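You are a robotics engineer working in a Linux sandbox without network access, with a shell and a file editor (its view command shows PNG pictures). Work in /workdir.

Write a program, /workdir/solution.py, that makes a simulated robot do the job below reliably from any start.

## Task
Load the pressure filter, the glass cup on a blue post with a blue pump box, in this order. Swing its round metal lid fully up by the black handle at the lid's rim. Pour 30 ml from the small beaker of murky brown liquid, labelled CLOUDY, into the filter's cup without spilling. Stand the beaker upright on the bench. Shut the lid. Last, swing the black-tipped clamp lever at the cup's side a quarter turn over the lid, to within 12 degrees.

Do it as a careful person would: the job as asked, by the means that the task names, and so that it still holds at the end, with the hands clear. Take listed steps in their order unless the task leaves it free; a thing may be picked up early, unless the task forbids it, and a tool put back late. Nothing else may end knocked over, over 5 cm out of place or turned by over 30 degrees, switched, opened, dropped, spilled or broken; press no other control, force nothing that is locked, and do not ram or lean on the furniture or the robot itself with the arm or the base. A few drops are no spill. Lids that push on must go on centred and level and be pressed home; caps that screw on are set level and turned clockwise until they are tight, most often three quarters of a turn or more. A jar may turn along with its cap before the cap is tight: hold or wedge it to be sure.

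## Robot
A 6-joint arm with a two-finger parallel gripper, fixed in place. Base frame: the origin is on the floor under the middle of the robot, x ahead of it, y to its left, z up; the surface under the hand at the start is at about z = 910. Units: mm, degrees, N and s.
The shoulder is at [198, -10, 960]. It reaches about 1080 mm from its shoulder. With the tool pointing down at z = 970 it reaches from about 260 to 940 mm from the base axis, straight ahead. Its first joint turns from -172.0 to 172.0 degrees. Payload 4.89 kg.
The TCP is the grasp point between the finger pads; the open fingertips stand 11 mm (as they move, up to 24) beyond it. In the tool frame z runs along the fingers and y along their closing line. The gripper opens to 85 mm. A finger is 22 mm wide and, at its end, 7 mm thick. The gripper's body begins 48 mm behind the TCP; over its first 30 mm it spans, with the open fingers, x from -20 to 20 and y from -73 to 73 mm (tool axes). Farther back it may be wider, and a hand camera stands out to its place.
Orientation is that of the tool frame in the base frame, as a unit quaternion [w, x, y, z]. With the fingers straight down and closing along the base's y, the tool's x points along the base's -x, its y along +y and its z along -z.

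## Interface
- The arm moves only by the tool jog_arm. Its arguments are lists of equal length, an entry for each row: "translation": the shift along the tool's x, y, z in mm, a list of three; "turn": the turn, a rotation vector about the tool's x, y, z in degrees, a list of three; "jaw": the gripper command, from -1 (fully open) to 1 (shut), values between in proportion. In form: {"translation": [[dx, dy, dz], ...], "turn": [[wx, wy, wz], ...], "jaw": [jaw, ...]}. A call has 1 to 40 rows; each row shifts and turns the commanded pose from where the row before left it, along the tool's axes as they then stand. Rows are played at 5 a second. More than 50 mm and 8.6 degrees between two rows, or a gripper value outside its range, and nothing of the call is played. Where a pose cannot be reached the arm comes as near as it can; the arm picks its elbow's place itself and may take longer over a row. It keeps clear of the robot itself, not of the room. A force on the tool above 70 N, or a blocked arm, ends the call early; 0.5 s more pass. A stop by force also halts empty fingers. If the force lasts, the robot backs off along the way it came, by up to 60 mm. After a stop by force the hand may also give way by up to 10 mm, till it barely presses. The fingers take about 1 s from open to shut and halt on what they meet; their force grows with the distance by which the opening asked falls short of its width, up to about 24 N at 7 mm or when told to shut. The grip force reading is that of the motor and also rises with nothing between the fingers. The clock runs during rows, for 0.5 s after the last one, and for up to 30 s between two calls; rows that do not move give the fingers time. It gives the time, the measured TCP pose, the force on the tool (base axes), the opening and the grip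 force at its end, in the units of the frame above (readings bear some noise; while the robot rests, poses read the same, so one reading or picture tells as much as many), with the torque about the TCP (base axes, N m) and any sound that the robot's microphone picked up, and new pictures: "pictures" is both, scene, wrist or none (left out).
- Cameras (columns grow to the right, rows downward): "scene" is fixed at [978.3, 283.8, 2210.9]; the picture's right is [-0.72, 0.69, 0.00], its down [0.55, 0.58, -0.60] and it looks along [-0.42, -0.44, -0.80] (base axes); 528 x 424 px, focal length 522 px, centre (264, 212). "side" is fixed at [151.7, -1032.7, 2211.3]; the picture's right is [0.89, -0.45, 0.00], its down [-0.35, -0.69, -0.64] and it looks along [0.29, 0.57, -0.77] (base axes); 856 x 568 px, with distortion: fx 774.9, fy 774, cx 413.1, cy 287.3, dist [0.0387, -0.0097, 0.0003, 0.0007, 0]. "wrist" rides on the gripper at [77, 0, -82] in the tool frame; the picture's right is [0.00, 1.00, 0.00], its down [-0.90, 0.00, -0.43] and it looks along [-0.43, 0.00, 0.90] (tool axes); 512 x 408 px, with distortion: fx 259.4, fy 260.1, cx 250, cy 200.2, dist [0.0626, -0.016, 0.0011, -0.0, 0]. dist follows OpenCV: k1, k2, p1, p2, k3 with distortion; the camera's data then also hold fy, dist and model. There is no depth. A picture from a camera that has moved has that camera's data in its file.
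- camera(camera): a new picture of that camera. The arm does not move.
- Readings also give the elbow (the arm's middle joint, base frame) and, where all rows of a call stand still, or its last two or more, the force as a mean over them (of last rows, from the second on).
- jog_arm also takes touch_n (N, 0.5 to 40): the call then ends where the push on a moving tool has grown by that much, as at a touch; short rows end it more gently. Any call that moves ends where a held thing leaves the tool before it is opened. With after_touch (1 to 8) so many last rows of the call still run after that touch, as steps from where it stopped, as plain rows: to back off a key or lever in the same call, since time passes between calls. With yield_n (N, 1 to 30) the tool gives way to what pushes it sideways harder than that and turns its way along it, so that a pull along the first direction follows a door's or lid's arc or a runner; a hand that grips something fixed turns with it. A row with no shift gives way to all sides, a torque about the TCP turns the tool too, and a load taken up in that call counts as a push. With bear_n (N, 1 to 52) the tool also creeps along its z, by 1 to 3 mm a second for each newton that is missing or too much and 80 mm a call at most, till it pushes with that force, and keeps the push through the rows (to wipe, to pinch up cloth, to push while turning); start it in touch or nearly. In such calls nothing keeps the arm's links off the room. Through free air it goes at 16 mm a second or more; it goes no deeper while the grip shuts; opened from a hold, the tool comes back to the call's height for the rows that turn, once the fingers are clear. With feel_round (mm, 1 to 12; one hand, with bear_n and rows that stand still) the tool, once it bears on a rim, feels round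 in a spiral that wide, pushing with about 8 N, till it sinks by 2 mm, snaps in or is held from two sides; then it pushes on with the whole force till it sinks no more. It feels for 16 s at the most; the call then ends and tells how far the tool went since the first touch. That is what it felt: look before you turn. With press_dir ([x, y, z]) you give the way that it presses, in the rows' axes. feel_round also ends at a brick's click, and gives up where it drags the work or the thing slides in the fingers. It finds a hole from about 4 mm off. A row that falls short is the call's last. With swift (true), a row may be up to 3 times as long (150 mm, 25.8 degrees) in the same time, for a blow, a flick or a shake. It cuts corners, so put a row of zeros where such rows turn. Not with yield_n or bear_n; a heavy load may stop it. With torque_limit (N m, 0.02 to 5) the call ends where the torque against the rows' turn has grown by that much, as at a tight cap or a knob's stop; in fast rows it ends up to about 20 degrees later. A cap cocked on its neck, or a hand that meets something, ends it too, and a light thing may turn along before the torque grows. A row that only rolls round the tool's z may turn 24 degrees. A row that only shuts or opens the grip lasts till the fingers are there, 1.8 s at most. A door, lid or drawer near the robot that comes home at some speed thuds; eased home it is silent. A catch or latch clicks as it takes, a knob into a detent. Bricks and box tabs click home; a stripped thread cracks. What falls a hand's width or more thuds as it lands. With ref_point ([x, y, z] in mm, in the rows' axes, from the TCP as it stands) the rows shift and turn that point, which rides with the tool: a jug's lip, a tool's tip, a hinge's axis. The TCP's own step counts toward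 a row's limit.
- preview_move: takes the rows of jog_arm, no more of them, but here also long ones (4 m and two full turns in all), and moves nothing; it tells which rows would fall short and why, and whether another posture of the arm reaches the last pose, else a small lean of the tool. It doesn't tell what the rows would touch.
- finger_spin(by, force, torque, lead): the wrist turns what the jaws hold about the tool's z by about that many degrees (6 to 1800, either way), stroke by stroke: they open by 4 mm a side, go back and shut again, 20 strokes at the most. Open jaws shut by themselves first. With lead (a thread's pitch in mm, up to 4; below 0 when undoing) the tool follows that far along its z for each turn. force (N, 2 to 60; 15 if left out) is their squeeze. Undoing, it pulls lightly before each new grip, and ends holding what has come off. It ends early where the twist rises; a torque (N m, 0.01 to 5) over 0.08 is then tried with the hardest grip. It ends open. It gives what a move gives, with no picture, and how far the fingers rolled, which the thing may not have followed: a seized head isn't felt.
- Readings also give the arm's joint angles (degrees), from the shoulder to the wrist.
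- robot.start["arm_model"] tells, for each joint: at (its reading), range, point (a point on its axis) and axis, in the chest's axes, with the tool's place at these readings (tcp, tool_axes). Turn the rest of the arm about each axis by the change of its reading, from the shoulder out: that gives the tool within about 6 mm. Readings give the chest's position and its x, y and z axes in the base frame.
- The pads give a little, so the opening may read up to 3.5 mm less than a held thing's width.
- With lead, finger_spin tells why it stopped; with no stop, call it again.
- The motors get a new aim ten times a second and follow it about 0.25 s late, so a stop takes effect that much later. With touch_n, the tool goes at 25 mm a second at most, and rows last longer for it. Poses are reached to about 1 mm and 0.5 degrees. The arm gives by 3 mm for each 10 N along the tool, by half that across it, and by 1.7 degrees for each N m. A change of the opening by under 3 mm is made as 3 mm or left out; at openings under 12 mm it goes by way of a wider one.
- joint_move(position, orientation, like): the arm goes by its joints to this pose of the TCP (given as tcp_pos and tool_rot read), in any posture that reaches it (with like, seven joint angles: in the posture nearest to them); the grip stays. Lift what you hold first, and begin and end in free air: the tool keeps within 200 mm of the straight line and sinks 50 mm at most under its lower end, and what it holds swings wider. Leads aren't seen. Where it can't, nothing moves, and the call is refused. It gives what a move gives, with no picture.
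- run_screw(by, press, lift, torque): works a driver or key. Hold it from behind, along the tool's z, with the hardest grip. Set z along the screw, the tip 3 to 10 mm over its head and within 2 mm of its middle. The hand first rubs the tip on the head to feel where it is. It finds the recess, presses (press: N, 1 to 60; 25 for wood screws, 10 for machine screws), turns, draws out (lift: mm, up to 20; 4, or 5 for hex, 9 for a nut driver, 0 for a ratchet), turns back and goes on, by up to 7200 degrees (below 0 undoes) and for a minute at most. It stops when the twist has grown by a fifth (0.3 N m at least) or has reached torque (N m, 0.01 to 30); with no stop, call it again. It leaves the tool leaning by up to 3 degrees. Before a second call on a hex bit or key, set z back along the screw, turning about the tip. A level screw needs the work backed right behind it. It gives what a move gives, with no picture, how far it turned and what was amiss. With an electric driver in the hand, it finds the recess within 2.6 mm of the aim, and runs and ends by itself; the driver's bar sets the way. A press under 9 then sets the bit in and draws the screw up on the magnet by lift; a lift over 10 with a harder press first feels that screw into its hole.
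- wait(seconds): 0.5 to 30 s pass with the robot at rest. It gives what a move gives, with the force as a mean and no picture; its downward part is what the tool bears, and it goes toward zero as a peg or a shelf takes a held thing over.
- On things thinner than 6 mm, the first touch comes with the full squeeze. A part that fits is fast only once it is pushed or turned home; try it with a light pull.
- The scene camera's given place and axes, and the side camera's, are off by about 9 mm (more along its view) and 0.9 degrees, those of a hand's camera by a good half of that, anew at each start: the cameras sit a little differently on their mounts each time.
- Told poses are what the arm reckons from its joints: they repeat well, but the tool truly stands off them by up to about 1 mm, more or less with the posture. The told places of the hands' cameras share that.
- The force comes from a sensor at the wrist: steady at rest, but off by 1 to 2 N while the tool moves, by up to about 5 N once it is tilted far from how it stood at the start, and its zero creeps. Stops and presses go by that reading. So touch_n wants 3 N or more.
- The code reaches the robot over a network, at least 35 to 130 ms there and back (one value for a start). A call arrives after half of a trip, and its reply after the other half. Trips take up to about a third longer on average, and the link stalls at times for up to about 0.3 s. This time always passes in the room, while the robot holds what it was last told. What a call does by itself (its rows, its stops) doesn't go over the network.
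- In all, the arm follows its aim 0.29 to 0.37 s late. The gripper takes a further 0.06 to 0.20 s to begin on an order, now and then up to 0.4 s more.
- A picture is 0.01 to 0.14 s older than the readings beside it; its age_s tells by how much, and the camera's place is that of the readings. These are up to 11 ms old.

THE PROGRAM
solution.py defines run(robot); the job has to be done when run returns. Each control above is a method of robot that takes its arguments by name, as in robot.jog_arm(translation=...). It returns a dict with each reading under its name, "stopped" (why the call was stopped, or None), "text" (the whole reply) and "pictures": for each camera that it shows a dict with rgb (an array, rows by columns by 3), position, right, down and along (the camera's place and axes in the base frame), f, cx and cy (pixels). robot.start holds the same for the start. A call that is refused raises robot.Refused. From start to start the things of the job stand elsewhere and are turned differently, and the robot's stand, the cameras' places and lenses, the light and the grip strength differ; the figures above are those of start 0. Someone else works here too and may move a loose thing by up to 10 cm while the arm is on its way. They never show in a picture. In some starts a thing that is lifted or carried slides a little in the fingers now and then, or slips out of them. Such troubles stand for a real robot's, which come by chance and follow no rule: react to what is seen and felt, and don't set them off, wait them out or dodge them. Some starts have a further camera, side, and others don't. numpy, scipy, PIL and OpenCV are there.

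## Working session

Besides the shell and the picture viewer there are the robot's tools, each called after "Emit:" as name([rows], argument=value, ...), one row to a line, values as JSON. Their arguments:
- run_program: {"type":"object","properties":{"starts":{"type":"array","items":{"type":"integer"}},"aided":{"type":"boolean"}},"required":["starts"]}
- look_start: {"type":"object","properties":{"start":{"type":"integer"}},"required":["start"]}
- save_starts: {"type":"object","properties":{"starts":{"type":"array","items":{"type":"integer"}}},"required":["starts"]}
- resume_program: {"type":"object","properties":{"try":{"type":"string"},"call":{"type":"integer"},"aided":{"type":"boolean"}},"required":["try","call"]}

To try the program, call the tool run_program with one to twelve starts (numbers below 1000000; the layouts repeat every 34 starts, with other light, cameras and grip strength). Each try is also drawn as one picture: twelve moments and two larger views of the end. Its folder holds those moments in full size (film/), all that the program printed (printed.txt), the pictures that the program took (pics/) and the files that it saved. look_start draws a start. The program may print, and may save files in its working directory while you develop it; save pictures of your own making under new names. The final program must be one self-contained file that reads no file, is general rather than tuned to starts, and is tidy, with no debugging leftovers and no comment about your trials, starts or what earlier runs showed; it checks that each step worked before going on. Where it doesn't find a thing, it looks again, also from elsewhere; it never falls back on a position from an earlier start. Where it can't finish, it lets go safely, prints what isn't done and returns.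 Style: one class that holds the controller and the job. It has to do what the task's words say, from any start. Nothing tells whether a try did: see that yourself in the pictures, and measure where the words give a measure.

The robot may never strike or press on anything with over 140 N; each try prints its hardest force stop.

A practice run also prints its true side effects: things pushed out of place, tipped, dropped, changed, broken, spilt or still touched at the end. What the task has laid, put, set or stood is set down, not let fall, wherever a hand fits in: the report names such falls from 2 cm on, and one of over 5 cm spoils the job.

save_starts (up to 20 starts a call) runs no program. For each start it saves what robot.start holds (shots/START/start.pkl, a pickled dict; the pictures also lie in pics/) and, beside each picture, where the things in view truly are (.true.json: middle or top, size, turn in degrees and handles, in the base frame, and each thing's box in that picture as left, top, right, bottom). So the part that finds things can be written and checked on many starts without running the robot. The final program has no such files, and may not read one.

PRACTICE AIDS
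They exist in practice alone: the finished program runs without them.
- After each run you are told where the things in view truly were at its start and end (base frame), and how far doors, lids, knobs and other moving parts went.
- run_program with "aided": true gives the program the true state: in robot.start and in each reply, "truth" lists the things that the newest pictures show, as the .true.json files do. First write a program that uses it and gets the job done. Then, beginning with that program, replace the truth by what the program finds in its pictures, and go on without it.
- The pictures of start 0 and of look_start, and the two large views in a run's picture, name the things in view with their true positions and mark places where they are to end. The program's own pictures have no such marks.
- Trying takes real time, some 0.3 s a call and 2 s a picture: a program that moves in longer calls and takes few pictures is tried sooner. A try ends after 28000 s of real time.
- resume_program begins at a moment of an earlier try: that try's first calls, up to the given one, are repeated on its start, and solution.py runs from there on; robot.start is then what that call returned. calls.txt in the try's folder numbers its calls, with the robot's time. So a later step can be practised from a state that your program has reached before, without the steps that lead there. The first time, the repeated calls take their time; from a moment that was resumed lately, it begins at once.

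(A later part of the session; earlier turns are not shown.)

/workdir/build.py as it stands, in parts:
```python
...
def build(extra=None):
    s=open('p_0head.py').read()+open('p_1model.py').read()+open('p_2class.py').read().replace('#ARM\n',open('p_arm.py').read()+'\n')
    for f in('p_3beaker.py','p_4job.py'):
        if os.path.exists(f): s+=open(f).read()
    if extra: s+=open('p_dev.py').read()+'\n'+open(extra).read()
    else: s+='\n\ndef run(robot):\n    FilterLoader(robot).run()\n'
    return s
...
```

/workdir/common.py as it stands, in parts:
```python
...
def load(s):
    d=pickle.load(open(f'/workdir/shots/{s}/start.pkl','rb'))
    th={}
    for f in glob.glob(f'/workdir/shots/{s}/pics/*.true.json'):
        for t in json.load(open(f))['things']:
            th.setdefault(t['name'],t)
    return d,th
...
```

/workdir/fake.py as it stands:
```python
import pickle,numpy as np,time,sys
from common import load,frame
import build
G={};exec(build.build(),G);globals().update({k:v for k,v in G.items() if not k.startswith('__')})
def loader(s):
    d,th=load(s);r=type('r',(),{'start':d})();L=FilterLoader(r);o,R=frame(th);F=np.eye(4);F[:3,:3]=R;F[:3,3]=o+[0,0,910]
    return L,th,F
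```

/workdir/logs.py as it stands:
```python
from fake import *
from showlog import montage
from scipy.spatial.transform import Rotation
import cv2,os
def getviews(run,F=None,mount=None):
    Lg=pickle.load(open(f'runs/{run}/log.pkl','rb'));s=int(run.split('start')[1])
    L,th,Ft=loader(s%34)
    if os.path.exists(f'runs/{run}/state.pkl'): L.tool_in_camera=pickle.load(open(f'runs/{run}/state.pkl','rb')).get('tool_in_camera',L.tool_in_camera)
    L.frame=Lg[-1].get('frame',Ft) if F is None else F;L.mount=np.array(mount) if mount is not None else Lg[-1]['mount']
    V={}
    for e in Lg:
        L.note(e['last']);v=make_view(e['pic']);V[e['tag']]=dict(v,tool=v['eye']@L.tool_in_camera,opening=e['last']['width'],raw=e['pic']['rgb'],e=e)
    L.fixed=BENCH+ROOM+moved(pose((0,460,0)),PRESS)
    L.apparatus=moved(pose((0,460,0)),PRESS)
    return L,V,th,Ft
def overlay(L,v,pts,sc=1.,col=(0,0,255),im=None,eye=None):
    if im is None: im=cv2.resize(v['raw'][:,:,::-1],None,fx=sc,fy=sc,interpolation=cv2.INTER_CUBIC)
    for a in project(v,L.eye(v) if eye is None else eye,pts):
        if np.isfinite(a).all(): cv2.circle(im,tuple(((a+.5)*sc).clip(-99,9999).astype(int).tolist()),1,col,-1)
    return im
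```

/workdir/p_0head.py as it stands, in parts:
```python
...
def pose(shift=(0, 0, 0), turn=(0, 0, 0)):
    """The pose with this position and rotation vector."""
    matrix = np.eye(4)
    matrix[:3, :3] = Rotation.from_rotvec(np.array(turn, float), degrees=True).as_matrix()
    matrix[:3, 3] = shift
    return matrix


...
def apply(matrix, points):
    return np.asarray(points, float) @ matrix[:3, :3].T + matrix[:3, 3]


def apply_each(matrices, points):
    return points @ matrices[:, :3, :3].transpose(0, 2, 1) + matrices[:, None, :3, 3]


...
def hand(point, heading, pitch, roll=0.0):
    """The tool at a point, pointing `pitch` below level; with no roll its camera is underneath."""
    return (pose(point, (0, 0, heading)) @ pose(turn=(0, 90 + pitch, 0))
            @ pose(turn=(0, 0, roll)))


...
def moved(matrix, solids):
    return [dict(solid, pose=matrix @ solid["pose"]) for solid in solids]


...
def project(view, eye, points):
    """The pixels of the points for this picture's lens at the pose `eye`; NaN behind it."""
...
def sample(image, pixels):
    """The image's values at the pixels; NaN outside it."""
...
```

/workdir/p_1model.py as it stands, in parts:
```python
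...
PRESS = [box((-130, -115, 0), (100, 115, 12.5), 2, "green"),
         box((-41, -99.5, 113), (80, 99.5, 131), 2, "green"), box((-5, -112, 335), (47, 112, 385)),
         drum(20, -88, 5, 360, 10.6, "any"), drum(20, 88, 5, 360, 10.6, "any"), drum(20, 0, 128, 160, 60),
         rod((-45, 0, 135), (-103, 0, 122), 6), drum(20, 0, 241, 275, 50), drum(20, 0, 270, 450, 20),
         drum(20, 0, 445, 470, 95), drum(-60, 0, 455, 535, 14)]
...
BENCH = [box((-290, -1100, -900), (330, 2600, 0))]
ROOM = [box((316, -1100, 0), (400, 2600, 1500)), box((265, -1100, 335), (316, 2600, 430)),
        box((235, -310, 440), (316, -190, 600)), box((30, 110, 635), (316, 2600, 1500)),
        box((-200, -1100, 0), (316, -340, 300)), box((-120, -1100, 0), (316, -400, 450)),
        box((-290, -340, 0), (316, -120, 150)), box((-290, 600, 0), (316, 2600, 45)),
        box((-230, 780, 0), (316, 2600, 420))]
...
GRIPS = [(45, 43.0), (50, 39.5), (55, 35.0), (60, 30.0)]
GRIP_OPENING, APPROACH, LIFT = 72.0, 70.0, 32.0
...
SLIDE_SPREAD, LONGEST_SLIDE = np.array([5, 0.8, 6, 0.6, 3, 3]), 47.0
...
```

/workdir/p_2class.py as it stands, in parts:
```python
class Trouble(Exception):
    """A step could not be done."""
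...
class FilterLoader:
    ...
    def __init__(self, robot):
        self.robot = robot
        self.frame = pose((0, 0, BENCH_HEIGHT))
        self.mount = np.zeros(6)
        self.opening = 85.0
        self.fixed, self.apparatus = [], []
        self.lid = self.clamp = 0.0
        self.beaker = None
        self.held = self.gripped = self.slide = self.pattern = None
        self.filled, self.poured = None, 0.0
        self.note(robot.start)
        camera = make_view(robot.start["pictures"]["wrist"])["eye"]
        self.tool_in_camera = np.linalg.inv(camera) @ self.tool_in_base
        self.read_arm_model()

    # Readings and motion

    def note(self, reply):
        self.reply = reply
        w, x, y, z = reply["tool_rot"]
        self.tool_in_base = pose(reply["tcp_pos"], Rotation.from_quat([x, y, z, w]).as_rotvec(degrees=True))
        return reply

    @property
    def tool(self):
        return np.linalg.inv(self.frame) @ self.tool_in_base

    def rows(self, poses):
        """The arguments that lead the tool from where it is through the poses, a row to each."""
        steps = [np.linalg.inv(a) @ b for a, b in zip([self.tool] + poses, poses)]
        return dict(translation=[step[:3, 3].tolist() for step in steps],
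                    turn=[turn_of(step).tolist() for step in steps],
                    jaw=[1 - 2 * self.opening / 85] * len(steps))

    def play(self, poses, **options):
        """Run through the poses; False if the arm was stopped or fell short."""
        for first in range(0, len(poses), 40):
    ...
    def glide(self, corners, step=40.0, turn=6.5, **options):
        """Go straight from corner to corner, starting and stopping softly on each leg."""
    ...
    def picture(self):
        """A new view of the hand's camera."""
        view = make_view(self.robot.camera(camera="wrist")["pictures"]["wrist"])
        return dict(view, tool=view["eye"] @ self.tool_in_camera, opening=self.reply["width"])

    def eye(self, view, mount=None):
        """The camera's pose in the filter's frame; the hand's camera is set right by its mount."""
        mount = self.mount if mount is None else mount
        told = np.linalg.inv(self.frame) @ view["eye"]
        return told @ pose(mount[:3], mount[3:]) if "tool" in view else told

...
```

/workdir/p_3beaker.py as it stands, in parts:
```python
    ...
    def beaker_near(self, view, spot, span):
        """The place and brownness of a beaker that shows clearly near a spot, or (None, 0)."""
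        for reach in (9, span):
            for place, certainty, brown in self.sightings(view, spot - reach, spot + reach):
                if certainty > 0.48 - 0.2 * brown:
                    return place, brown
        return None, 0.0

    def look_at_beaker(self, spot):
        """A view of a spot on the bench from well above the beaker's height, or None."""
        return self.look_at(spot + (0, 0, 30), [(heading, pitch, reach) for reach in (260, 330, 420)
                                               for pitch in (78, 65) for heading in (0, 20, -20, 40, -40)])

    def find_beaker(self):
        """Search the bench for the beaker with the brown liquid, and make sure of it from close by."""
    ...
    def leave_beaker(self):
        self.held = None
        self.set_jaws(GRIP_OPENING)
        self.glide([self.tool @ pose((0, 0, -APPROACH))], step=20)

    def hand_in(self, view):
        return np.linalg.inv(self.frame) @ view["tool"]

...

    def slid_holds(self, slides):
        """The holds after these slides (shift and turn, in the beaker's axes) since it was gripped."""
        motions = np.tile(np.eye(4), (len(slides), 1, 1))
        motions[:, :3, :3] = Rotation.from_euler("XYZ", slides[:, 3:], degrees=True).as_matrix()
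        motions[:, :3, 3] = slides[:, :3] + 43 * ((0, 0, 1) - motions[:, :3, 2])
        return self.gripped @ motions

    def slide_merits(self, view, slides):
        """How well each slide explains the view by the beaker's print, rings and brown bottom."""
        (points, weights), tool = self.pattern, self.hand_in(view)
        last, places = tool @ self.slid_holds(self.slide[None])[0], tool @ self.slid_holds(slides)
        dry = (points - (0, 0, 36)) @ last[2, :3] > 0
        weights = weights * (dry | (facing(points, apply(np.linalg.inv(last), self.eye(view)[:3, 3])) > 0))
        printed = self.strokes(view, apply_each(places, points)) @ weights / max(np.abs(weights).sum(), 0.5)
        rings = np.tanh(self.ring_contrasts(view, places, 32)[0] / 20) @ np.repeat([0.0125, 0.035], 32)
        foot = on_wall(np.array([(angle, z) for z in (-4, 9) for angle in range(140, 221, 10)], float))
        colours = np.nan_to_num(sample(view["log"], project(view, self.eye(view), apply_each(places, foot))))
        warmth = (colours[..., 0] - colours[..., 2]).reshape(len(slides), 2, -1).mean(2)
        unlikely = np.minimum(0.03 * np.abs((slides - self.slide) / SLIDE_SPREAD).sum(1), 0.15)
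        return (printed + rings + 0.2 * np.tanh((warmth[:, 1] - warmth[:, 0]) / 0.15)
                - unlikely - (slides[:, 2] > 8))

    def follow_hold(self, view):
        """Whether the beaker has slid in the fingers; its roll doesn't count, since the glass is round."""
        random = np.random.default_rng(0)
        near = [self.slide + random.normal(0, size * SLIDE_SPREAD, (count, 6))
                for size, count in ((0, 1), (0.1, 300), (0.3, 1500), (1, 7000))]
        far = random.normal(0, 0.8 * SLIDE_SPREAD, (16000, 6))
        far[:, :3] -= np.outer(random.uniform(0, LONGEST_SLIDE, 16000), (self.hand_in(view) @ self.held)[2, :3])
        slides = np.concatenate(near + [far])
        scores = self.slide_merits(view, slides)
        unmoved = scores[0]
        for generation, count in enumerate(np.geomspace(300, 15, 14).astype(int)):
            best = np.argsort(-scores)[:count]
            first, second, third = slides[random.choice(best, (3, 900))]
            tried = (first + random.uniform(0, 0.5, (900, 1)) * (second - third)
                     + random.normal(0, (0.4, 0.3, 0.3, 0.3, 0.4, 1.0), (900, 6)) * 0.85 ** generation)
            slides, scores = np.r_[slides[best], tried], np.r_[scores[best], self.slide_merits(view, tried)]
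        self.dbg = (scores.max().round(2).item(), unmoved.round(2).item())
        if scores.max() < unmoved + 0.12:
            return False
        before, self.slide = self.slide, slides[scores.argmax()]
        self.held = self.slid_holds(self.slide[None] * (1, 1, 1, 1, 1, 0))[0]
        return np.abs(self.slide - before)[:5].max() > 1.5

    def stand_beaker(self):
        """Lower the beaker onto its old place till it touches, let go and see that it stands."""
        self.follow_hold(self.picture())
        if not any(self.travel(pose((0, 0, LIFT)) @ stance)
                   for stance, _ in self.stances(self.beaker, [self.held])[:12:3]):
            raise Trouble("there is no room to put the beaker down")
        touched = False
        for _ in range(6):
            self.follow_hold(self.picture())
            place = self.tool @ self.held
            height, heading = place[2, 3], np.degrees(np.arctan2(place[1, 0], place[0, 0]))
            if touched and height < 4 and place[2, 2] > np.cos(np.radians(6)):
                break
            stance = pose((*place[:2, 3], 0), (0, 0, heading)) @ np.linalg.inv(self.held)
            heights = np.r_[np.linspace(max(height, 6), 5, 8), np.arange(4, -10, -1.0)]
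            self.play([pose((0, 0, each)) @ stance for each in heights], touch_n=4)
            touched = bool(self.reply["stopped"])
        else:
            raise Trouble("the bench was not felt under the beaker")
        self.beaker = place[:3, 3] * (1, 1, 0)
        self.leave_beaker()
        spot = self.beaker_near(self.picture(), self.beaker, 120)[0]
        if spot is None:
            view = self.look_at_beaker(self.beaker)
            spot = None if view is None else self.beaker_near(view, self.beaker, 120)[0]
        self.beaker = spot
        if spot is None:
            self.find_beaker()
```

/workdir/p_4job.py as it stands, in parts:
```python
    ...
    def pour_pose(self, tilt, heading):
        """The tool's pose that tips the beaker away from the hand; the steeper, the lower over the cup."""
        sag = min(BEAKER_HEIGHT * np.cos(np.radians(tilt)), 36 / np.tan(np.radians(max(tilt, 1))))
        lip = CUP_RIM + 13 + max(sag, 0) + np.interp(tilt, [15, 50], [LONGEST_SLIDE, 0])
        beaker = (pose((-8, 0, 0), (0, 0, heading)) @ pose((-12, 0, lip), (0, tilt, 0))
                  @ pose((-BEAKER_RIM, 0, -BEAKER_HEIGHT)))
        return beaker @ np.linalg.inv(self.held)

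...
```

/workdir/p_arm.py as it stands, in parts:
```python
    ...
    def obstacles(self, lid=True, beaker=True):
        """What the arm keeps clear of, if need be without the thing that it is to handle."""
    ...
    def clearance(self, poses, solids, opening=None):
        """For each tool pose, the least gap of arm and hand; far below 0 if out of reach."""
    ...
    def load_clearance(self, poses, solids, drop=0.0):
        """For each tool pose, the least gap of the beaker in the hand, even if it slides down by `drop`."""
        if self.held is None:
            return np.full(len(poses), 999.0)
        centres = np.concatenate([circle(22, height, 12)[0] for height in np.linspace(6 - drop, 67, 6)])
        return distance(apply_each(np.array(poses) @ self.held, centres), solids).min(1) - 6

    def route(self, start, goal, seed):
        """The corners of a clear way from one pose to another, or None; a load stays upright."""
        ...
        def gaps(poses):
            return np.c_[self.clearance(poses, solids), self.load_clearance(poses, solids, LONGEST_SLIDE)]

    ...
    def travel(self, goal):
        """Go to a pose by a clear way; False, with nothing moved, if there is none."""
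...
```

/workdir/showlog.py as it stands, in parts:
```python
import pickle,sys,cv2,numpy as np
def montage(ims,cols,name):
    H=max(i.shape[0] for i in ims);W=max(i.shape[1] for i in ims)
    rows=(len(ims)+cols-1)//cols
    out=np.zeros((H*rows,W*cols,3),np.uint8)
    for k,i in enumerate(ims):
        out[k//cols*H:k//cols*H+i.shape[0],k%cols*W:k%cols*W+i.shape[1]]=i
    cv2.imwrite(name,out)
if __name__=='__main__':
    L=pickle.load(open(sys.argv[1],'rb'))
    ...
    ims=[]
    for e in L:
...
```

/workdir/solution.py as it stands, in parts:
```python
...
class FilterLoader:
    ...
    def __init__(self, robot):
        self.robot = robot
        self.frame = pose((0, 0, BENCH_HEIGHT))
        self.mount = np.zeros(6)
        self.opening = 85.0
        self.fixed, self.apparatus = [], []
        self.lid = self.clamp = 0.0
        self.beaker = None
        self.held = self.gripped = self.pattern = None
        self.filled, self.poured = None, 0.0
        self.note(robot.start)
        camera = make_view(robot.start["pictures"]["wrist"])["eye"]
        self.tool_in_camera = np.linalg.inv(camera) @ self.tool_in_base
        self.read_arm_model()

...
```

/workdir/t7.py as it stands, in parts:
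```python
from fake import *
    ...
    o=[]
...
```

View /workdir/v/m.png

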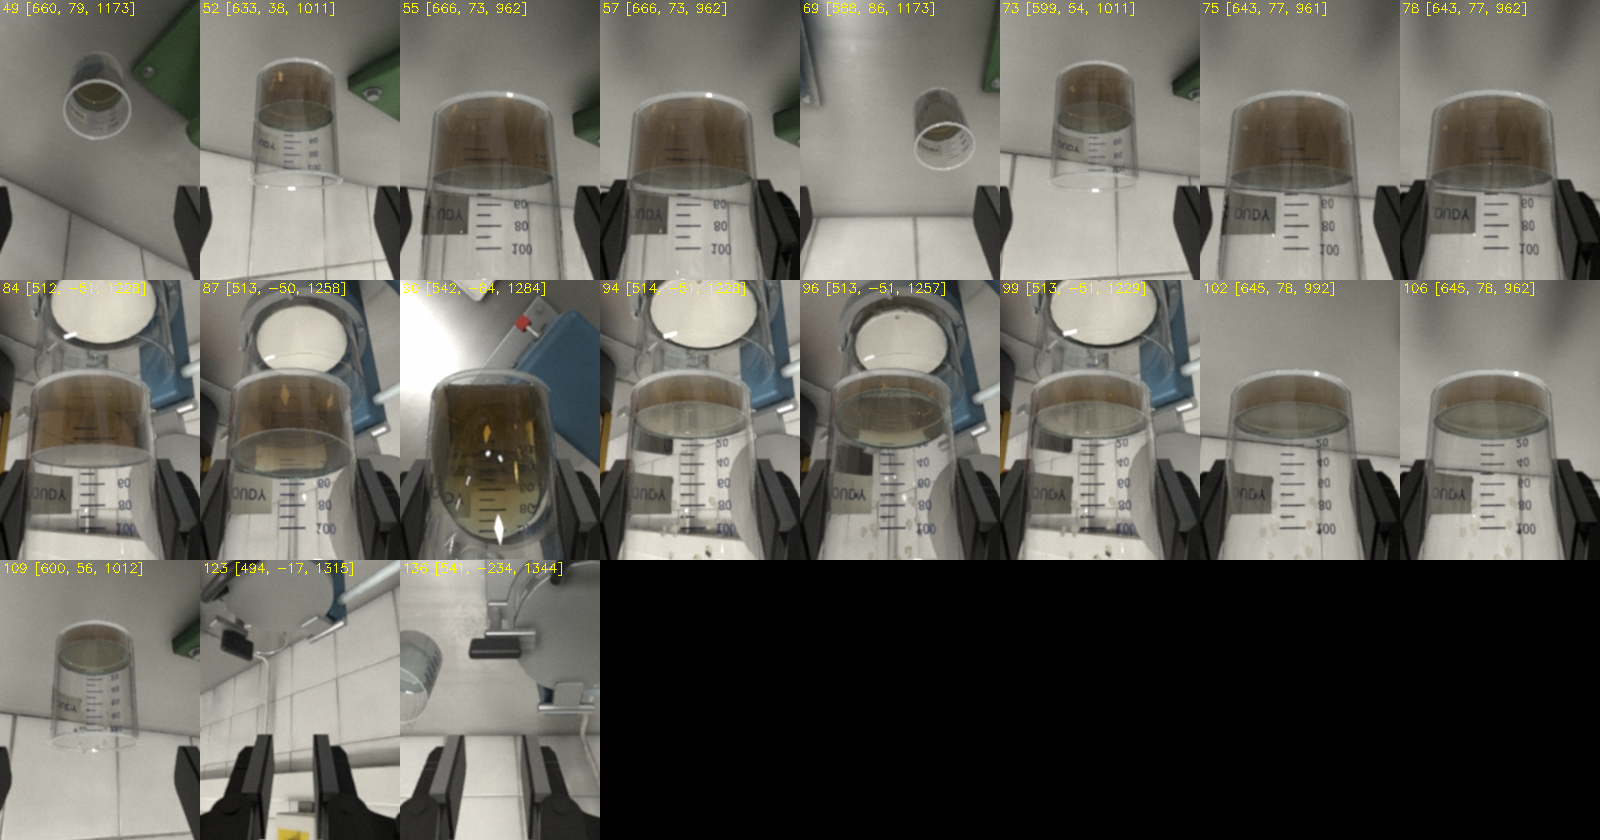

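```bash
cd /workdir && sed -n 40,110p runs/023_start106/calls.txt | cut -c1-150; cat t40.py
```

```text
40 79.8 s preview_move
41 82.1 s jog_arm
42 82.1 s camera
43 86.4 s jog_arm
44 86.5 s camera
45 88.7 s jog_arm
46 88.7 s camera
47 90.7 s jog_arm
48 91.0 s preview_move
49 92.8 s jog_arm
50 93.9 s wait
51 96.4 s jog_arm
52 98.3 s jog_arm
53 99.8 s jog_arm
54 99.8 s preview_move
55 102.1 s jog_arm
56 102.2 s camera
57 102.6 s preview_move
58 105.1 s jog_arm
59 105.2 s camera
60 109.5 s jog_arm
61 109.5 s camera
62 111.7 s jog_arm
63 111.8 s camera
64 113.7 s jog_arm
65 114.0 s preview_move
66 119.5 s jog_arm
67 121.0 s jog_arm
68 121.1 s camera
69 125.9 s jog_arm
70 126.0 s camera
71 132.8 s jog_arm
72 132.8 s camera
73 142.0 s jog_arm
74 143.5 s jog_arm
75 143.5 s camera
76 148.1 s jog_arm
77 148.2 s camera
78 152.2 s jog_arm
79 152.3 s camera
80 154.6 s preview_move
81 159.8 s jog_arm
82 159.9 s camera
83 165.9 s jog_arm
84 167.0 s wait
85 167.1 s camera
86 171.6 s jog_arm
87 173.5 s jog_arm
88 173.5 s camera
89 176.0 s jog_arm
90 176.1 s preview_move
91 181.2 s jog_arm
92 184.2 s jog_arm
93 186.1 s jog_arm
94 193.6 s jog_arm
95 196.1 s jog_arm
96 197.8 s jog_arm
97 197.9 s preview_move
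98 201.4 s jog_arm
99 201.4 s camera
100 203.8 s jog_arm
101 203.9 s preview_move
102 207.0 s jog_arm
103 210.0 s jog_arm
104 212.1 s jog_arm
105 217.3 s jog_arm
106 219.2 s jog_arm
107 220.9 s jog_arm
108 221.0 s preview_move
109 224.9 s jog_arm
110 225.0 s camera
import sys,glob,json,cv2
from showlog import montage
run=sys.argv[1];a,b=map(int,sys.argv[2:4]);ims=[]
for f in sorted(glob.glob(f'runs/{run}/pics/*_wrist.png')):
    k=int(f[-13:-10])
    if a<=k<=b:
        j=json.load(open(f[:-3]+'json'));im=cv2.imread(f)[60:340,150:350].copy()
        cv2.putText(im,f"{k} {[round(x) for x in j['position']]}",(2,12),0,.42,(0,255,255),1);ims.append(im)
montage(ims,8,'v/m.png')
```

```bash
cd /workdir; ls runs/023_start106 runs/023_start135; cat runs/023_start106/printed.txt; sed -n 40,110p runs/023_start135/calls.txt | cut -c1-150 | paste - - - -; python3 t40.py 023_start135 45 200
```

```text
runs/023_start106:
calls.txt
film
film.png
pics
printed.txt
solution.py

runs/023_start135:
cal.pkl
calls.txt
film
film.png
pics
printed.txt
solution.py
29.7 ml are poured, the beaker stands, and the lid is shut and clamped.
40 76.6 s preview_move	41 79.9 s jog_arm	42 79.9 s camera	43 84.2 s jog_arm
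44 84.3 s camera	45 86.5 s jog_arm	46 86.5 s camera	47 88.5 s jog_arm
48 89.0 s preview_move	49 94.7 s jog_arm	50 96.2 s jog_arm	51 96.3 s camera
52 100.0 s jog_arm	53 101.1 s jog_arm	54 101.2 s camera	55 103.2 s preview_move
56 108.5 s jog_arm	57 108.6 s camera	58 114.9 s jog_arm	59 116.0 s wait
60 116.0 s camera	61 120.5 s jog_arm	62 122.4 s jog_arm	63 122.5 s camera
64 124.1 s jog_arm	65 124.2 s preview_move	66 127.5 s jog_arm	67 127.5 s camera
68 127.9 s preview_move	69 131.2 s jog_arm	70 131.2 s camera	71 135.5 s jog_arm
72 135.6 s camera	73 137.8 s jog_arm	74 137.9 s camera	75 139.9 s jog_arm
76 140.4 s preview_move	77 146.1 s jog_arm	78 147.6 s jog_arm	79 147.7 s camera
80 151.0 s jog_arm	81 151.1 s camera	82 154.8 s jog_arm	83 155.9 s jog_arm
84 156.0 s camera	85 158.4 s preview_move	86 164.4 s jog_arm	87 164.5 s camera
88 168.4 s jog_arm	89 169.4 s wait	90 169.5 s camera	91 173.3 s jog_arm
92 174.4 s wait	93 174.5 s camera	94 178.5 s jog_arm	95 179.6 s wait
96 179.6 s camera	97 183.6 s jog_arm	98 184.7 s wait	99 184.8 s camera
100 188.7 s jog_arm	101 189.8 s wait	102 189.9 s camera	103 193.8 s jog_arm
104 194.9 s wait	105 196.3 s jog_arm	106 196.4 s camera	107 198.8 s preview_move
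108 200.1 s jog_arm	109 200.2 s camera	110 204.3 s jog_arm	
```

View /workdir/v/m.png

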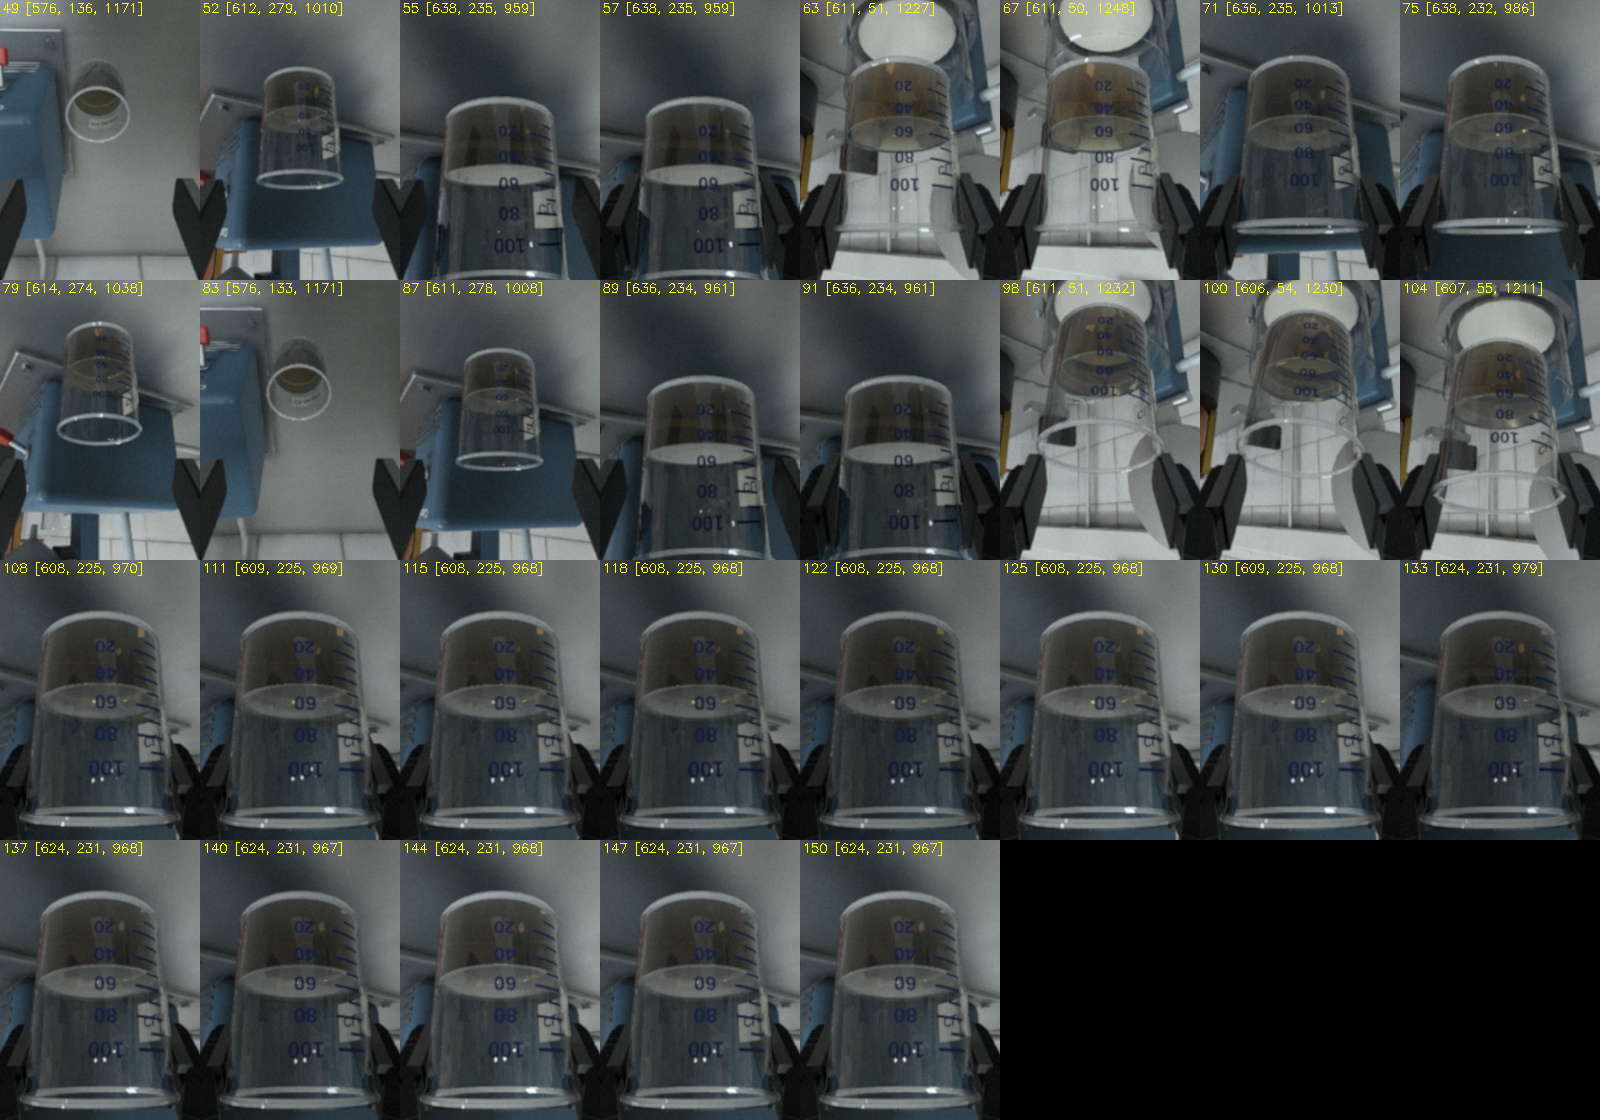

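```bash
cd /workdir && python3 - <<'E'
import re
p=open('p_3beaker.py').read()
a=p.index("    def stand_beaker(self):")
p=p[:a]+'''    def lower_beaker(self):
        """Lower the beaker till it is felt to stand: where it is seen to, or twice at the same height."""
        touches = []
        for _ in range(6):
            self.follow_hold(self.picture())
            place = self.tool @ self.held
            if touches and place[2, 3] < 4 and place[2, 2] > np.cos(np.radians(6)):
                return
            if len(touches) > 1 and abs(touches[-1] - touches[-2]) < 2.5:
                return
            heading = np.degrees(np.arctan2(place[1, 0], place[0, 0]))
            stance = pose((*place[:2, 3], 0), (0, 0, heading)) @ np.linalg.inv(self.held)
            start = max(place[2, 3] + 8 * bool(touches), 6)
            lowest = min(np.linalg.inv(self.gripped)[2, 3] - stance[2, 3], 0) - 10
            heights = np.r_[np.linspace(start, 5, 8), np.arange(4, lowest, -1.0)]
            self.glide([pose((0, 0, start)) @ stance], step=12, turn=3)
            self.play([pose((0, 0, each)) @ stance for each in heights], touch_n=4)
            touches = touches + [self.tool[2, 3]] if self.reply["stopped"] else []
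        raise Trouble("the bench was not felt under the beaker")

    def stand_beaker(self):
        """Set the beaker down on its old place, let go and see that it stands."""
        self.follow_hold(self.picture())
        stances = self.stances(self.beaker, [self.held])[:12:3]
        if not any(self.travel(pose((0, 0, lift)) @ stance)
                   for lift in (self.slack + 12, LIFT) for stance, _ in stances):
            raise Trouble("there is no room to put the beaker down")
        self.lower_beaker()
        self.beaker = (self.tool @ self.held)[:3, 3] * (1, 1, 0)
        self.leave_beaker()
        spot = self.beaker_near(self.picture(), self.beaker, 120)[0]
        if spot is None:
            view = self.look_at_beaker(self.beaker)
            spot = None if view is None else self.beaker_near(view, self.beaker, 120)[0]
        self.beaker = spot
        if spot is None:
            self.find_beaker()
'''
p=p.replace('''    def slid_holds(self, slides):''','''    @property
    def slack(self):
        """How much farther the beaker could slide down in the fingers."""
        return max(LONGEST_SLIDE + self.slide[2], 0)

    def slid_holds(self, slides):''')
p=p.replace('''        far[:, :3] -= np.outer(random.uniform(0, LONGEST_SLIDE, 16000), (self.hand_in(view) @ self.held)[2, :3])
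''','''        upward = (self.hand_in(view) @ self.held)[2, :3]
        far[:, :3] -= np.outer(random.uniform(0, LONGEST_SLIDE, len(far)), upward)
''')
open('p_3beaker.py','w').write(p)
p=open('p_2class.py').read()
p=p.replace('''        self.held = self.gripped = self.slide = self.pattern = None
''','''        self.held = self.gripped = self.pattern = None
        self.slide = np.zeros(6)
''')
open('p_2class.py','w').write(p)
p=open('p_arm.py').read()
p=p.replace("self.load_clearance(poses, solids, LONGEST_SLIDE)","self.load_clearance(poses, solids, self.slack)")
open('p_arm.py','w').write(p)
p=open('p_4job.py').read()
p=p.replace("np.interp(tilt, [15, 50], [LONGEST_SLIDE, 0])","np.interp(tilt, [15, 50], [self.slack, 0])")
open('p_4job.py','w').write(p)
E
cat build.py; awk 'length>108{print FILENAME": "FNR": "length}' p_*.py; cat common.py; python3 -c "
from common import load
d,th=load(3)
import json,glob
print([ (t['name'],t.get('centre')) for t in json.load(open(glob.glob('shots/3/**/*scene*.true.json',recursive=True)[0]))][:30])
" 
```

```text
import sys,os
def build(extra=None):
    s=open('p_0head.py').read()+open('p_1model.py').read()+open('p_2class.py').read().replace('#ARM\n',open('p_arm.py').read()+'\n')
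    for f in('p_3beaker.py','p_4job.py'):
        if os.path.exists(f): s+=open(f).read()
    if extra: s+=open('p_dev.py').read()+'\n'+open(extra).read()
    else: s+='\n\ndef run(robot):\n    FilterLoader(robot).run()\n'
    return s
if __name__=='__main__':
    open('solution.py','w').write(build(sys.argv[1] if len(sys.argv)>1 else None))
p_3beaker.py: 287: 109
p_dev.py: 14: 113
p_dev.py: 17: 222
p_dev.py: 18: 137
p_dev.py: 28: 212
p_dev.py: 36: 118
p_dev.py: 39: 112
p_dev.py: 40: 120
p_dev.py: 43: 207
p_dev.py: 46: 137
p_dev.py: 53: 299
p_dev.py: 57: 116
p_dev.py: 59: 131
import pickle,json,glob,numpy as np
def load(s):
    d=pickle.load(open(f'/workdir/shots/{s}/start.pkl','rb'))
    th={}
    for f in glob.glob(f'/workdir/shots/{s}/pics/*.true.json'):
        for t in json.load(open(f))['things']:
            th.setdefault(t['name'],t)
    return d,th
def frame(th):
    C=th['filter cup'];a=np.radians(C['yaw']+90)
    R=np.array([[np.cos(a),-np.sin(a),0],[np.sin(a),np.cos(a),0],[0,0,1]])
    o=np.array([C['centre'][0],C['centre'][1],0.])
    return o,RTraceback (most recent call last):
  File "<string>", line 5, in <module>
    print([ (t['name'],t.get('centre')) for t in json.load(open(glob.glob('shots/3/**/*scene*.true.json',recursive=True)[0]))][:30])
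             ~^^^^^^^^
TypeError: string indices must be integers, not 'str'
```

```bash
cd /workdir && python3 - <<'E'
p=open('p_3beaker.py').read()
p=p.replace('''        colours = np.nan_to_num(sample(view["log"], project(view, self.eye(view), apply_each(places, foot))))
        warmth = (colours[..., 0] - colours[..., 2]).reshape(len(slides), 2, -1).mean(2)
''','''        colours = sample(view["log"], project(view, self.eye(view), apply_each(places, foot)))
        warmth = np.nan_to_num(colours[..., 0] - colours[..., 2]).reshape(len(slides), 2, -1).mean(2)
''')
open('p_3beaker.py','w').write(p)
E
cat > t44.py <<'E'
from fake import *
rng=np.random.default_rng(1)
for s in range(int(sys.argv[1]),34,2):
    L,th,F=loader(s); L.frame=F; L.apparatus=moved(pose((0,460,0)),PRESS); L.fixed=BENCH+ROOM+L.apparatus;L.lid=100.
    if s<2: print([k for k in th if 'beaker' in k])
    b=[t for k,t in th.items() if 'beaker' in k and ('cloudy' in k.lower() or 'brown' in k.lower() or 'murky' in k.lower())]
    b=b[0] if b else th['beaker']
    spot=apply(np.linalg.inv(F),b['centre'])*(1,1,0);L.beaker=spot
    holds=[pose((0,0,6))@np.linalg.inv(hand((0,0,h),0,p)) for p,h in GRIPS]
    L.opening=72;grip,hold=L.stances(spot,holds)[0];L.gripped=hold;L.opening=0;o=[]
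    for dz in (0,-23,-47):
        L.slide=np.array([0,0,dz,0,0,0.]);L.held=L.slid_holds(L.slide[None])[0]
        h=max(range(-120,31,5),key=L.room_to_pour) if dz==0 else h
        P=L.pour_pose(0,h);t=time.process_time()
        r1=L.route(pose((0,0,LIFT))@grip,P,0) if dz==0 else []
        st=L.stances(spot,[L.held])[:12:3]
        ok=[k for k,(x,_) in enumerate(st) if L.clearance([pose((0,0,L.slack+12))@x],L.obstacles())[0]>=2]
        r2=L.route(P,pose((0,0,L.slack+12))@st[ok[0]][0],0) if ok else None
        o.append(f'{L.clearance([P],L.obstacles())[0]:.0f} {r1 and len(r1)} {ok} {r2 and len(r2)} {time.process_time()-t:.1f}s')
    print(s,spot[:2].round(),*o,sep=' | ',flush=True)
E
export OMP_NUM_THREADS=1 OPENBLAS_NUM_THREADS=1; (python3 t44.py 0 > v/a.txt 2>&1 &) ; python3 t44.py 1; sleep 8; cat v/a.txt
```

```text
['small beaker']
['small beaker']
Traceback (most recent call last):
  File "/workdir/t44.py", line 7, in <module>
    b=b[0] if b else th['beaker']
                     ~~^^^^^^^^^^
KeyError: 'beaker'Traceback (most recent call last):
  File "/workdir/t44.py", line 7, in <module>
    b=b[0] if b else th['beaker']
                     ~~^^^^^^^^^^
KeyError: 'beaker'
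```

```bash
cd /workdir && grep -n "beaker" t7.py t8.py t6.py t10.py | head -8; python3 -c "
import json,glob
for f in glob.glob('shots/3/pics/*.true.json'):
  print(f,[(t['name'],t['centre']) for t in json.load(open(f))['things'] if 'beaker' in t['name']])"
```

```text
t7.py:11:    L.lid=100;L.beaker=apply(np.linalg.inv(F),th['small beaker']['centre'])*[1,1,0];g=L.grasps()[0];held=np.linalg.inv(g)@pose(L.beaker)
t7.py:12:    sol=L.obstacles(beaker=False)
t6.py:5:B=[np.array([-181,430,0.]),apply(np.linalg.inv(L.frame),th['small beaker']['centre'])*[1,1,0]]
t10.py:9:    L.beaker=apply(np.linalg.inv(F),th['small beaker']['centre'])*[1,1,0];o=[]
t10.py:11:        st=L.stances(L.beaker,[h])
t10.py:14:        o.append(f"h{np.degrees(np.arctan2(g[1,2],g[0,2])):.0f} gap {L.clearance([g],L.obstacles(beaker=False),72)[0]:.0f} pour {hd} {room(hd):.0f}")
t10.py:15:    print(s,L.beaker[:2].round(),o)
t10.py:18:            g=pose(L.beaker,(0,0,hd))@np.linalg.inv(holds[0]);f,J,c,r=L.arm([g]);dd=distance(c[0],L.obstacles(beaker=False))-r;print(hd,f,J.round(),dd.argmin(),dd.min().round(),c[0][dd.argmin()].round())
shots/3/pics/000_wrist.true.json [('small beaker', [741.0, 407.0, 946.0])]
shots/3/pics/000_side.true.json [('small beaker', [741.0, 407.0, 946.0])]
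shots/3/pics/000_scene.true.json [('small beaker', [741.0, 407.0, 946.0])]
```

```bash
cd /workdir && sed -i "s/b=b\[0\] if b else th\['beaker'\]/b=th['small beaker']/" t44.py; export OMP_NUM_THREADS=1 OPENBLAS_NUM_THREADS=1; (python3 t44.py 0 > v/a.txt 2>&1 &) ; python3 t44.py 1; sleep 15; cat v/a.txt
```

```text
['small beaker']
1 | [-181.  430.] | 84 2 [0, 1, 2, 3] 2 0.1s | 84 [] [0, 1, 2, 3] 2 0.1s | 84 [] [0, 1, 2, 3] 2 0.1s
3 | [ 21. 277.] | 84 2 [0, 1, 2, 3] 3 0.2s | 84 [] [0, 1, 2, 3] 3 0.2s | 84 [] [0, 1, 2, 3] 3 0.2s
5 | [-66. 313.] | 84 2 [0, 1, 2, 3] 3 0.2s | 84 [] [0, 1, 2, 3] 3 0.1s | 84 [] [0, 1, 2, 3] 3 0.1s
7 | [-121.  231.] | 84 2 [0, 1, 2, 3] 3 0.2s | 84 [] [0, 1, 2, 3] 3 0.1s | 84 [] [0, 1, 2, 3] 3 0.1s
9 | [-175.  410.] | 84 2 [0, 1, 2, 3] 2 0.2s | 84 [] [0, 1, 2, 3] 2 0.1s | 84 [] [0, 1, 2, 3] 2 0.1s
11 | [-191.  399.] | 84 2 [0, 1, 2, 3] 2 0.2s | 84 [] [0, 1, 2, 3] 2 0.1s | 84 [] [0, 1, 2, 3] 2 0.1s
13 | [ 53. 287.] | 84 2 [0, 1, 2] 3 0.3s | 84 [] [0, 1, 2] 3 0.2s | 84 [] [0, 1, 2, 3] 3 0.2s
15 | [ 77. 303.] | 84 2 [0, 1, 2] 3 0.3s | 84 [] [0, 1, 2] 2 0.2s | 84 [] [0, 1, 2, 3] 2 0.2s
17 | [-254.  407.] | 84 2 [0, 1, 2, 3] 2 0.1s | 84 [] [0, 1, 2, 3] 2 0.1s | 84 [] [0, 1, 2, 3] 2 0.1s
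19 | [-198.  463.] | 84 2 [0, 1, 2, 3] 2 0.1s | 84 [] [0, 1, 2, 3] 2 0.1s | 84 [] [0, 1, 2, 3] 2 0.1s
21 | [ -3. 279.] | 84 2 [0, 1, 2, 3] 3 0.2s | 84 [] [0, 1, 2, 3] 3 0.1s | 84 [] [0, 1, 2, 3] 3 0.1s
23 | [-13. 227.] | 84 3 [0, 1, 2, 3] 3 0.3s | 84 [] [0, 1, 2, 3] 3 0.1s | 84 [] [0, 1, 2, 3] 3 0.1s
25 | [-212.  517.] | 84 2 [0, 1, 2, 3] 2 0.2s | 84 [] [0, 1, 2, 3] 2 0.1s | 84 [] [0, 1, 2, 3] 2 0.1s
27 | [156. 237.] | 75 2 [0, 1] 2 0.4s | 75 [] [0, 1, 2] 2 0.2s | 75 [] [0, 1, 2] 2 0.2s
29 | [-178.  505.] | 84 2 [0, 1, 2, 3] 2 0.2s | 84 [] [0, 1, 2, 3] 2 0.1s | 84 [] [0, 1, 2, 3] 2 0.1s
31 | [119. 240.] | 84 2 [0, 1, 2, 3] 3 0.4s | 84 [] [0, 1, 2, 3] 3 0.2s | 84 [] [0, 1, 2, 3] 3 0.3s
33 | [-24. 204.] | 84 3 [0, 1, 2, 3] 3 0.4s | 84 [] [0, 1, 2, 3] 3 0.2s | 84 [] [0, 1, 2, 3] 3 0.2s
['small beaker']
0 | [-262.  308.] | 84 2 [0, 1, 2, 3] 2 0.1s | 84 [] [0, 1, 2, 3] 2 0.1s | 84 [] [0, 1, 2, 3] 2 0.1s
2 | [-190.  434.] | 84 2 [0, 1, 2, 3] 2 0.1s | 84 [] [0, 1, 2, 3] 2 0.1s | 84 [] [0, 1, 2, 3] 2 0.1s
4 | [128. 325.] | 84 2 [0] 2 0.3s | 84 [] [0] 2 0.2s | 84 [] [0, 1, 2] 3 0.2s
6 | [-252.  431.] | 84 2 [0, 1, 2, 3] 2 0.1s | 84 [] [0, 1, 2, 3] 2 0.1s | 84 [] [0, 1, 2, 3] 2 0.1s
8 | [-129.  222.] | 84 2 [0, 1, 2, 3] 3 0.2s | 84 [] [0, 1, 2, 3] 3 0.1s | 84 [] [0, 1, 2, 3] 3 0.1s
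10 | [-115.  185.] | 84 2 [0, 1, 2, 3] 3 0.1s | 84 [] [0, 1, 2, 3] 3 0.1s | 84 [] [0, 1, 2, 3] 3 0.1s
12 | [-110.  179.] | 84 2 [0, 1, 2, 3] 3 0.2s | 84 [] [0, 1, 2, 3] 3 0.1s | 84 [] [0, 1, 2, 3] 3 0.1s
14 | [-183.  452.] | 84 2 [0, 1, 2, 3] 2 0.1s | 84 [] [0, 1, 2, 3] 2 0.1s | 84 [] [0, 1, 2, 3] 2 0.1s
16 | [-211.  442.] | 84 2 [0, 1, 2, 3] 2 0.1s | 84 [] [0, 1, 2, 3] 2 0.1s | 84 [] [0, 1, 2, 3] 2 0.1s
18 | [146. 235.] | 84 3 [0, 1, 2] 3 0.4s | 84 [] [0, 1, 2, 3] 3 0.2s | 84 [] [0, 1, 2, 3] 3 0.3s
20 | [-237.  491.] | 84 2 [0, 1, 2, 3] 2 0.2s | 84 [] [0, 1, 2, 3] 2 0.1s | 84 [] [0, 1, 2, 3] 2 0.1s
22 | [-124.  189.] | 84 2 [0, 1, 2, 3] 3 0.1s | 84 [] [0, 1, 2, 3] 3 0.1s | 84 [] [0, 1, 2, 3] 3 0.1s
24 | [-133.  197.] | 84 2 [0, 1, 2, 3] 3 0.2s | 84 [] [0, 1, 2, 3] 3 0.1s | 84 [] [0, 1, 2, 3] 3 0.1s
26 | [-203.  354.] | 84 2 [0, 1, 2, 3] 2 0.1s | 84 [] [0, 1, 2, 3] 2 0.1s | 84 [] [0, 1, 2, 3] 2 0.1s
28 | [  8. 305.] | 84 2 [0, 1, 2, 3] 3 0.3s | 84 [] [0, 1, 2, 3] 3 0.2s | 84 [] [0, 1, 2, 3] 3 0.2s
30 | [-235.  394.] | 84 2 [0, 1, 2, 3] 2 0.2s | 84 [] [0, 1, 2, 3] 2 0.1s | 84 [] [0, 1, 2, 3] 2 0.1s
32 | [-83. 269.] | 84 2 [0, 1, 2, 3] 3 0.2s | 84 [] [0, 1, 2, 3] 3 0.1s | 84 [] [0, 1, 2, 3] 3 0.1s
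```

```bash
cd /workdir && sed -i '/self.dbg = /d' p_3beaker.py && python3 build.py && grep -c dbg solution.py; awk 'length>108{print FNR": "length}' solution.py; python3 -m pyflakes solution.py 2>&1 | head
```

```text
0
python3.13: No module named pyflakes
```

Emit:
run_program(starts=[135])

```text
start 135: the program ran to its end; ended at 200 s after 94 calls; force stops 0; side effects: none; picture: runs/024_start135/film.png
truly, at the start (base frame, mm): lid of the pressure filter middle [719.0, -70.0, 1147.0], turned to -0.0 degrees (shut 0.0, open 100.0); small beaker middle [696.0, 134.0, 946.0], turned -171.0 degrees; filter cup middle [720.0, -70.0, 1109.0], turned -90.0 degrees; lid clamp of the pressure filter middle [716.0, -133.0, 1164.0], turned to 0.0 degrees (shut 0.0, open 90.0)
truly, at the end (base frame, mm): lid of the pressure filter middle [719.0, -70.0, 1147.0], turned to -0.0 degrees (shut 0.0, open 100.0); small beaker middle [697.0, 134.0, 946.0], turned -168.0 degrees; filter cup middle [720.0, -70.0, 1109.0], turned -90.0 degrees; lid clamp of the pressure filter middle [720.0, -128.0, 1164.0], turned to 89.7 degrees (shut 0.0, open 90.0); filter pad middle [720.0, -70.0, 1092.0], turned 90.0 degrees; power dial of the extraction isolator middle [968.0, -320.0, 1420.0], turned to 90.0 degrees (shut 0.0, open 90.0); pump switch of the pressure filter middle [651.0, 55.0, 971.0], turned to -0.0 degrees (shut 0.0, open 50.0); measuring jug middle [871.0, -280.0, 975.0], turned -180.0 degrees; head of the copper still middle [700.0, -541.0, 1204.0], turned to -0.0 degrees (shut 0.0, open 92.0)
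truly, parts that move: lid of the pressure filter turns from 0 (shut) to 100 (open) degrees: -0 at the start, -0 to 100 on the way, -0 at the end; lid clamp of the pressure filter turns from 0 (shut) to 90 (open) degrees: 0 at the start, 0 to 89.7 on the way, 89.7 at the end; pump switch of the pressure filter turns from 0 (shut) to 50 (open) degrees: -0 at the start, -0 to -0 on the way, -0 at the end; power dial of the extraction isolator turns from 0 (shut) to 90 (open) degrees: 90 at the start, 90 to 90 on the way, 90 at the end; platen of the peel press slides from 0 (shut) to 100 (open) mm: 0 at the start, 0 to 0 on the way, 0 at the end; handwheel of the peel press turns from 0 (shut) to 1080 (open) degrees: 0 at the start, 0 to 0 on the way, 0 at the end; head of the copper still turns from 0 (shut) to 92 (open) degrees: -0 at the start, -0 to -0 on the way, -0 at the end
28.0 ml are poured, the beaker stands, and the lid is shut and clamped.
```

```bash
cd /workdir && sed -n 44,110p runs/024_start135/calls.txt | cut -c1-150 | paste - - - -; python3 t40.py 024_start135 45 200
```

```text
44 81.3 s camera	45 83.5 s jog_arm	46 83.5 s camera	47 85.5 s jog_arm
48 85.9 s preview_move	49 91.6 s jog_arm	50 93.2 s jog_arm	51 93.2 s camera
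52 98.0 s jog_arm	53 98.1 s camera	54 104.7 s jog_arm	55 104.8 s camera
56 114.0 s jog_arm	57 115.5 s jog_arm	58 115.6 s camera	59 120.2 s jog_arm
60 120.2 s camera	61 124.6 s jog_arm	62 124.7 s camera	63 127.1 s preview_move
64 132.4 s jog_arm	65 132.4 s camera	66 136.1 s jog_arm	67 140.6 s jog_arm
68 141.7 s wait	69 141.7 s camera	70 145.9 s jog_arm	71 147.8 s jog_arm
72 147.9 s camera	73 150.3 s jog_arm	74 150.4 s preview_move	75 154.9 s jog_arm
76 158.0 s jog_arm	77 159.9 s jog_arm	78 167.4 s jog_arm	79 170.1 s jog_arm
80 171.8 s jog_arm	81 171.9 s preview_move	82 175.4 s jog_arm	83 175.7 s camera
84 178.2 s jog_arm	85 178.3 s preview_move	86 181.4 s jog_arm	87 184.4 s jog_arm
88 186.5 s jog_arm	89 191.8 s jog_arm	90 194.2 s jog_arm	91 195.9 s jog_arm
92 195.9 s preview_move	93 199.8 s jog_arm	94 199.9 s camera	
```

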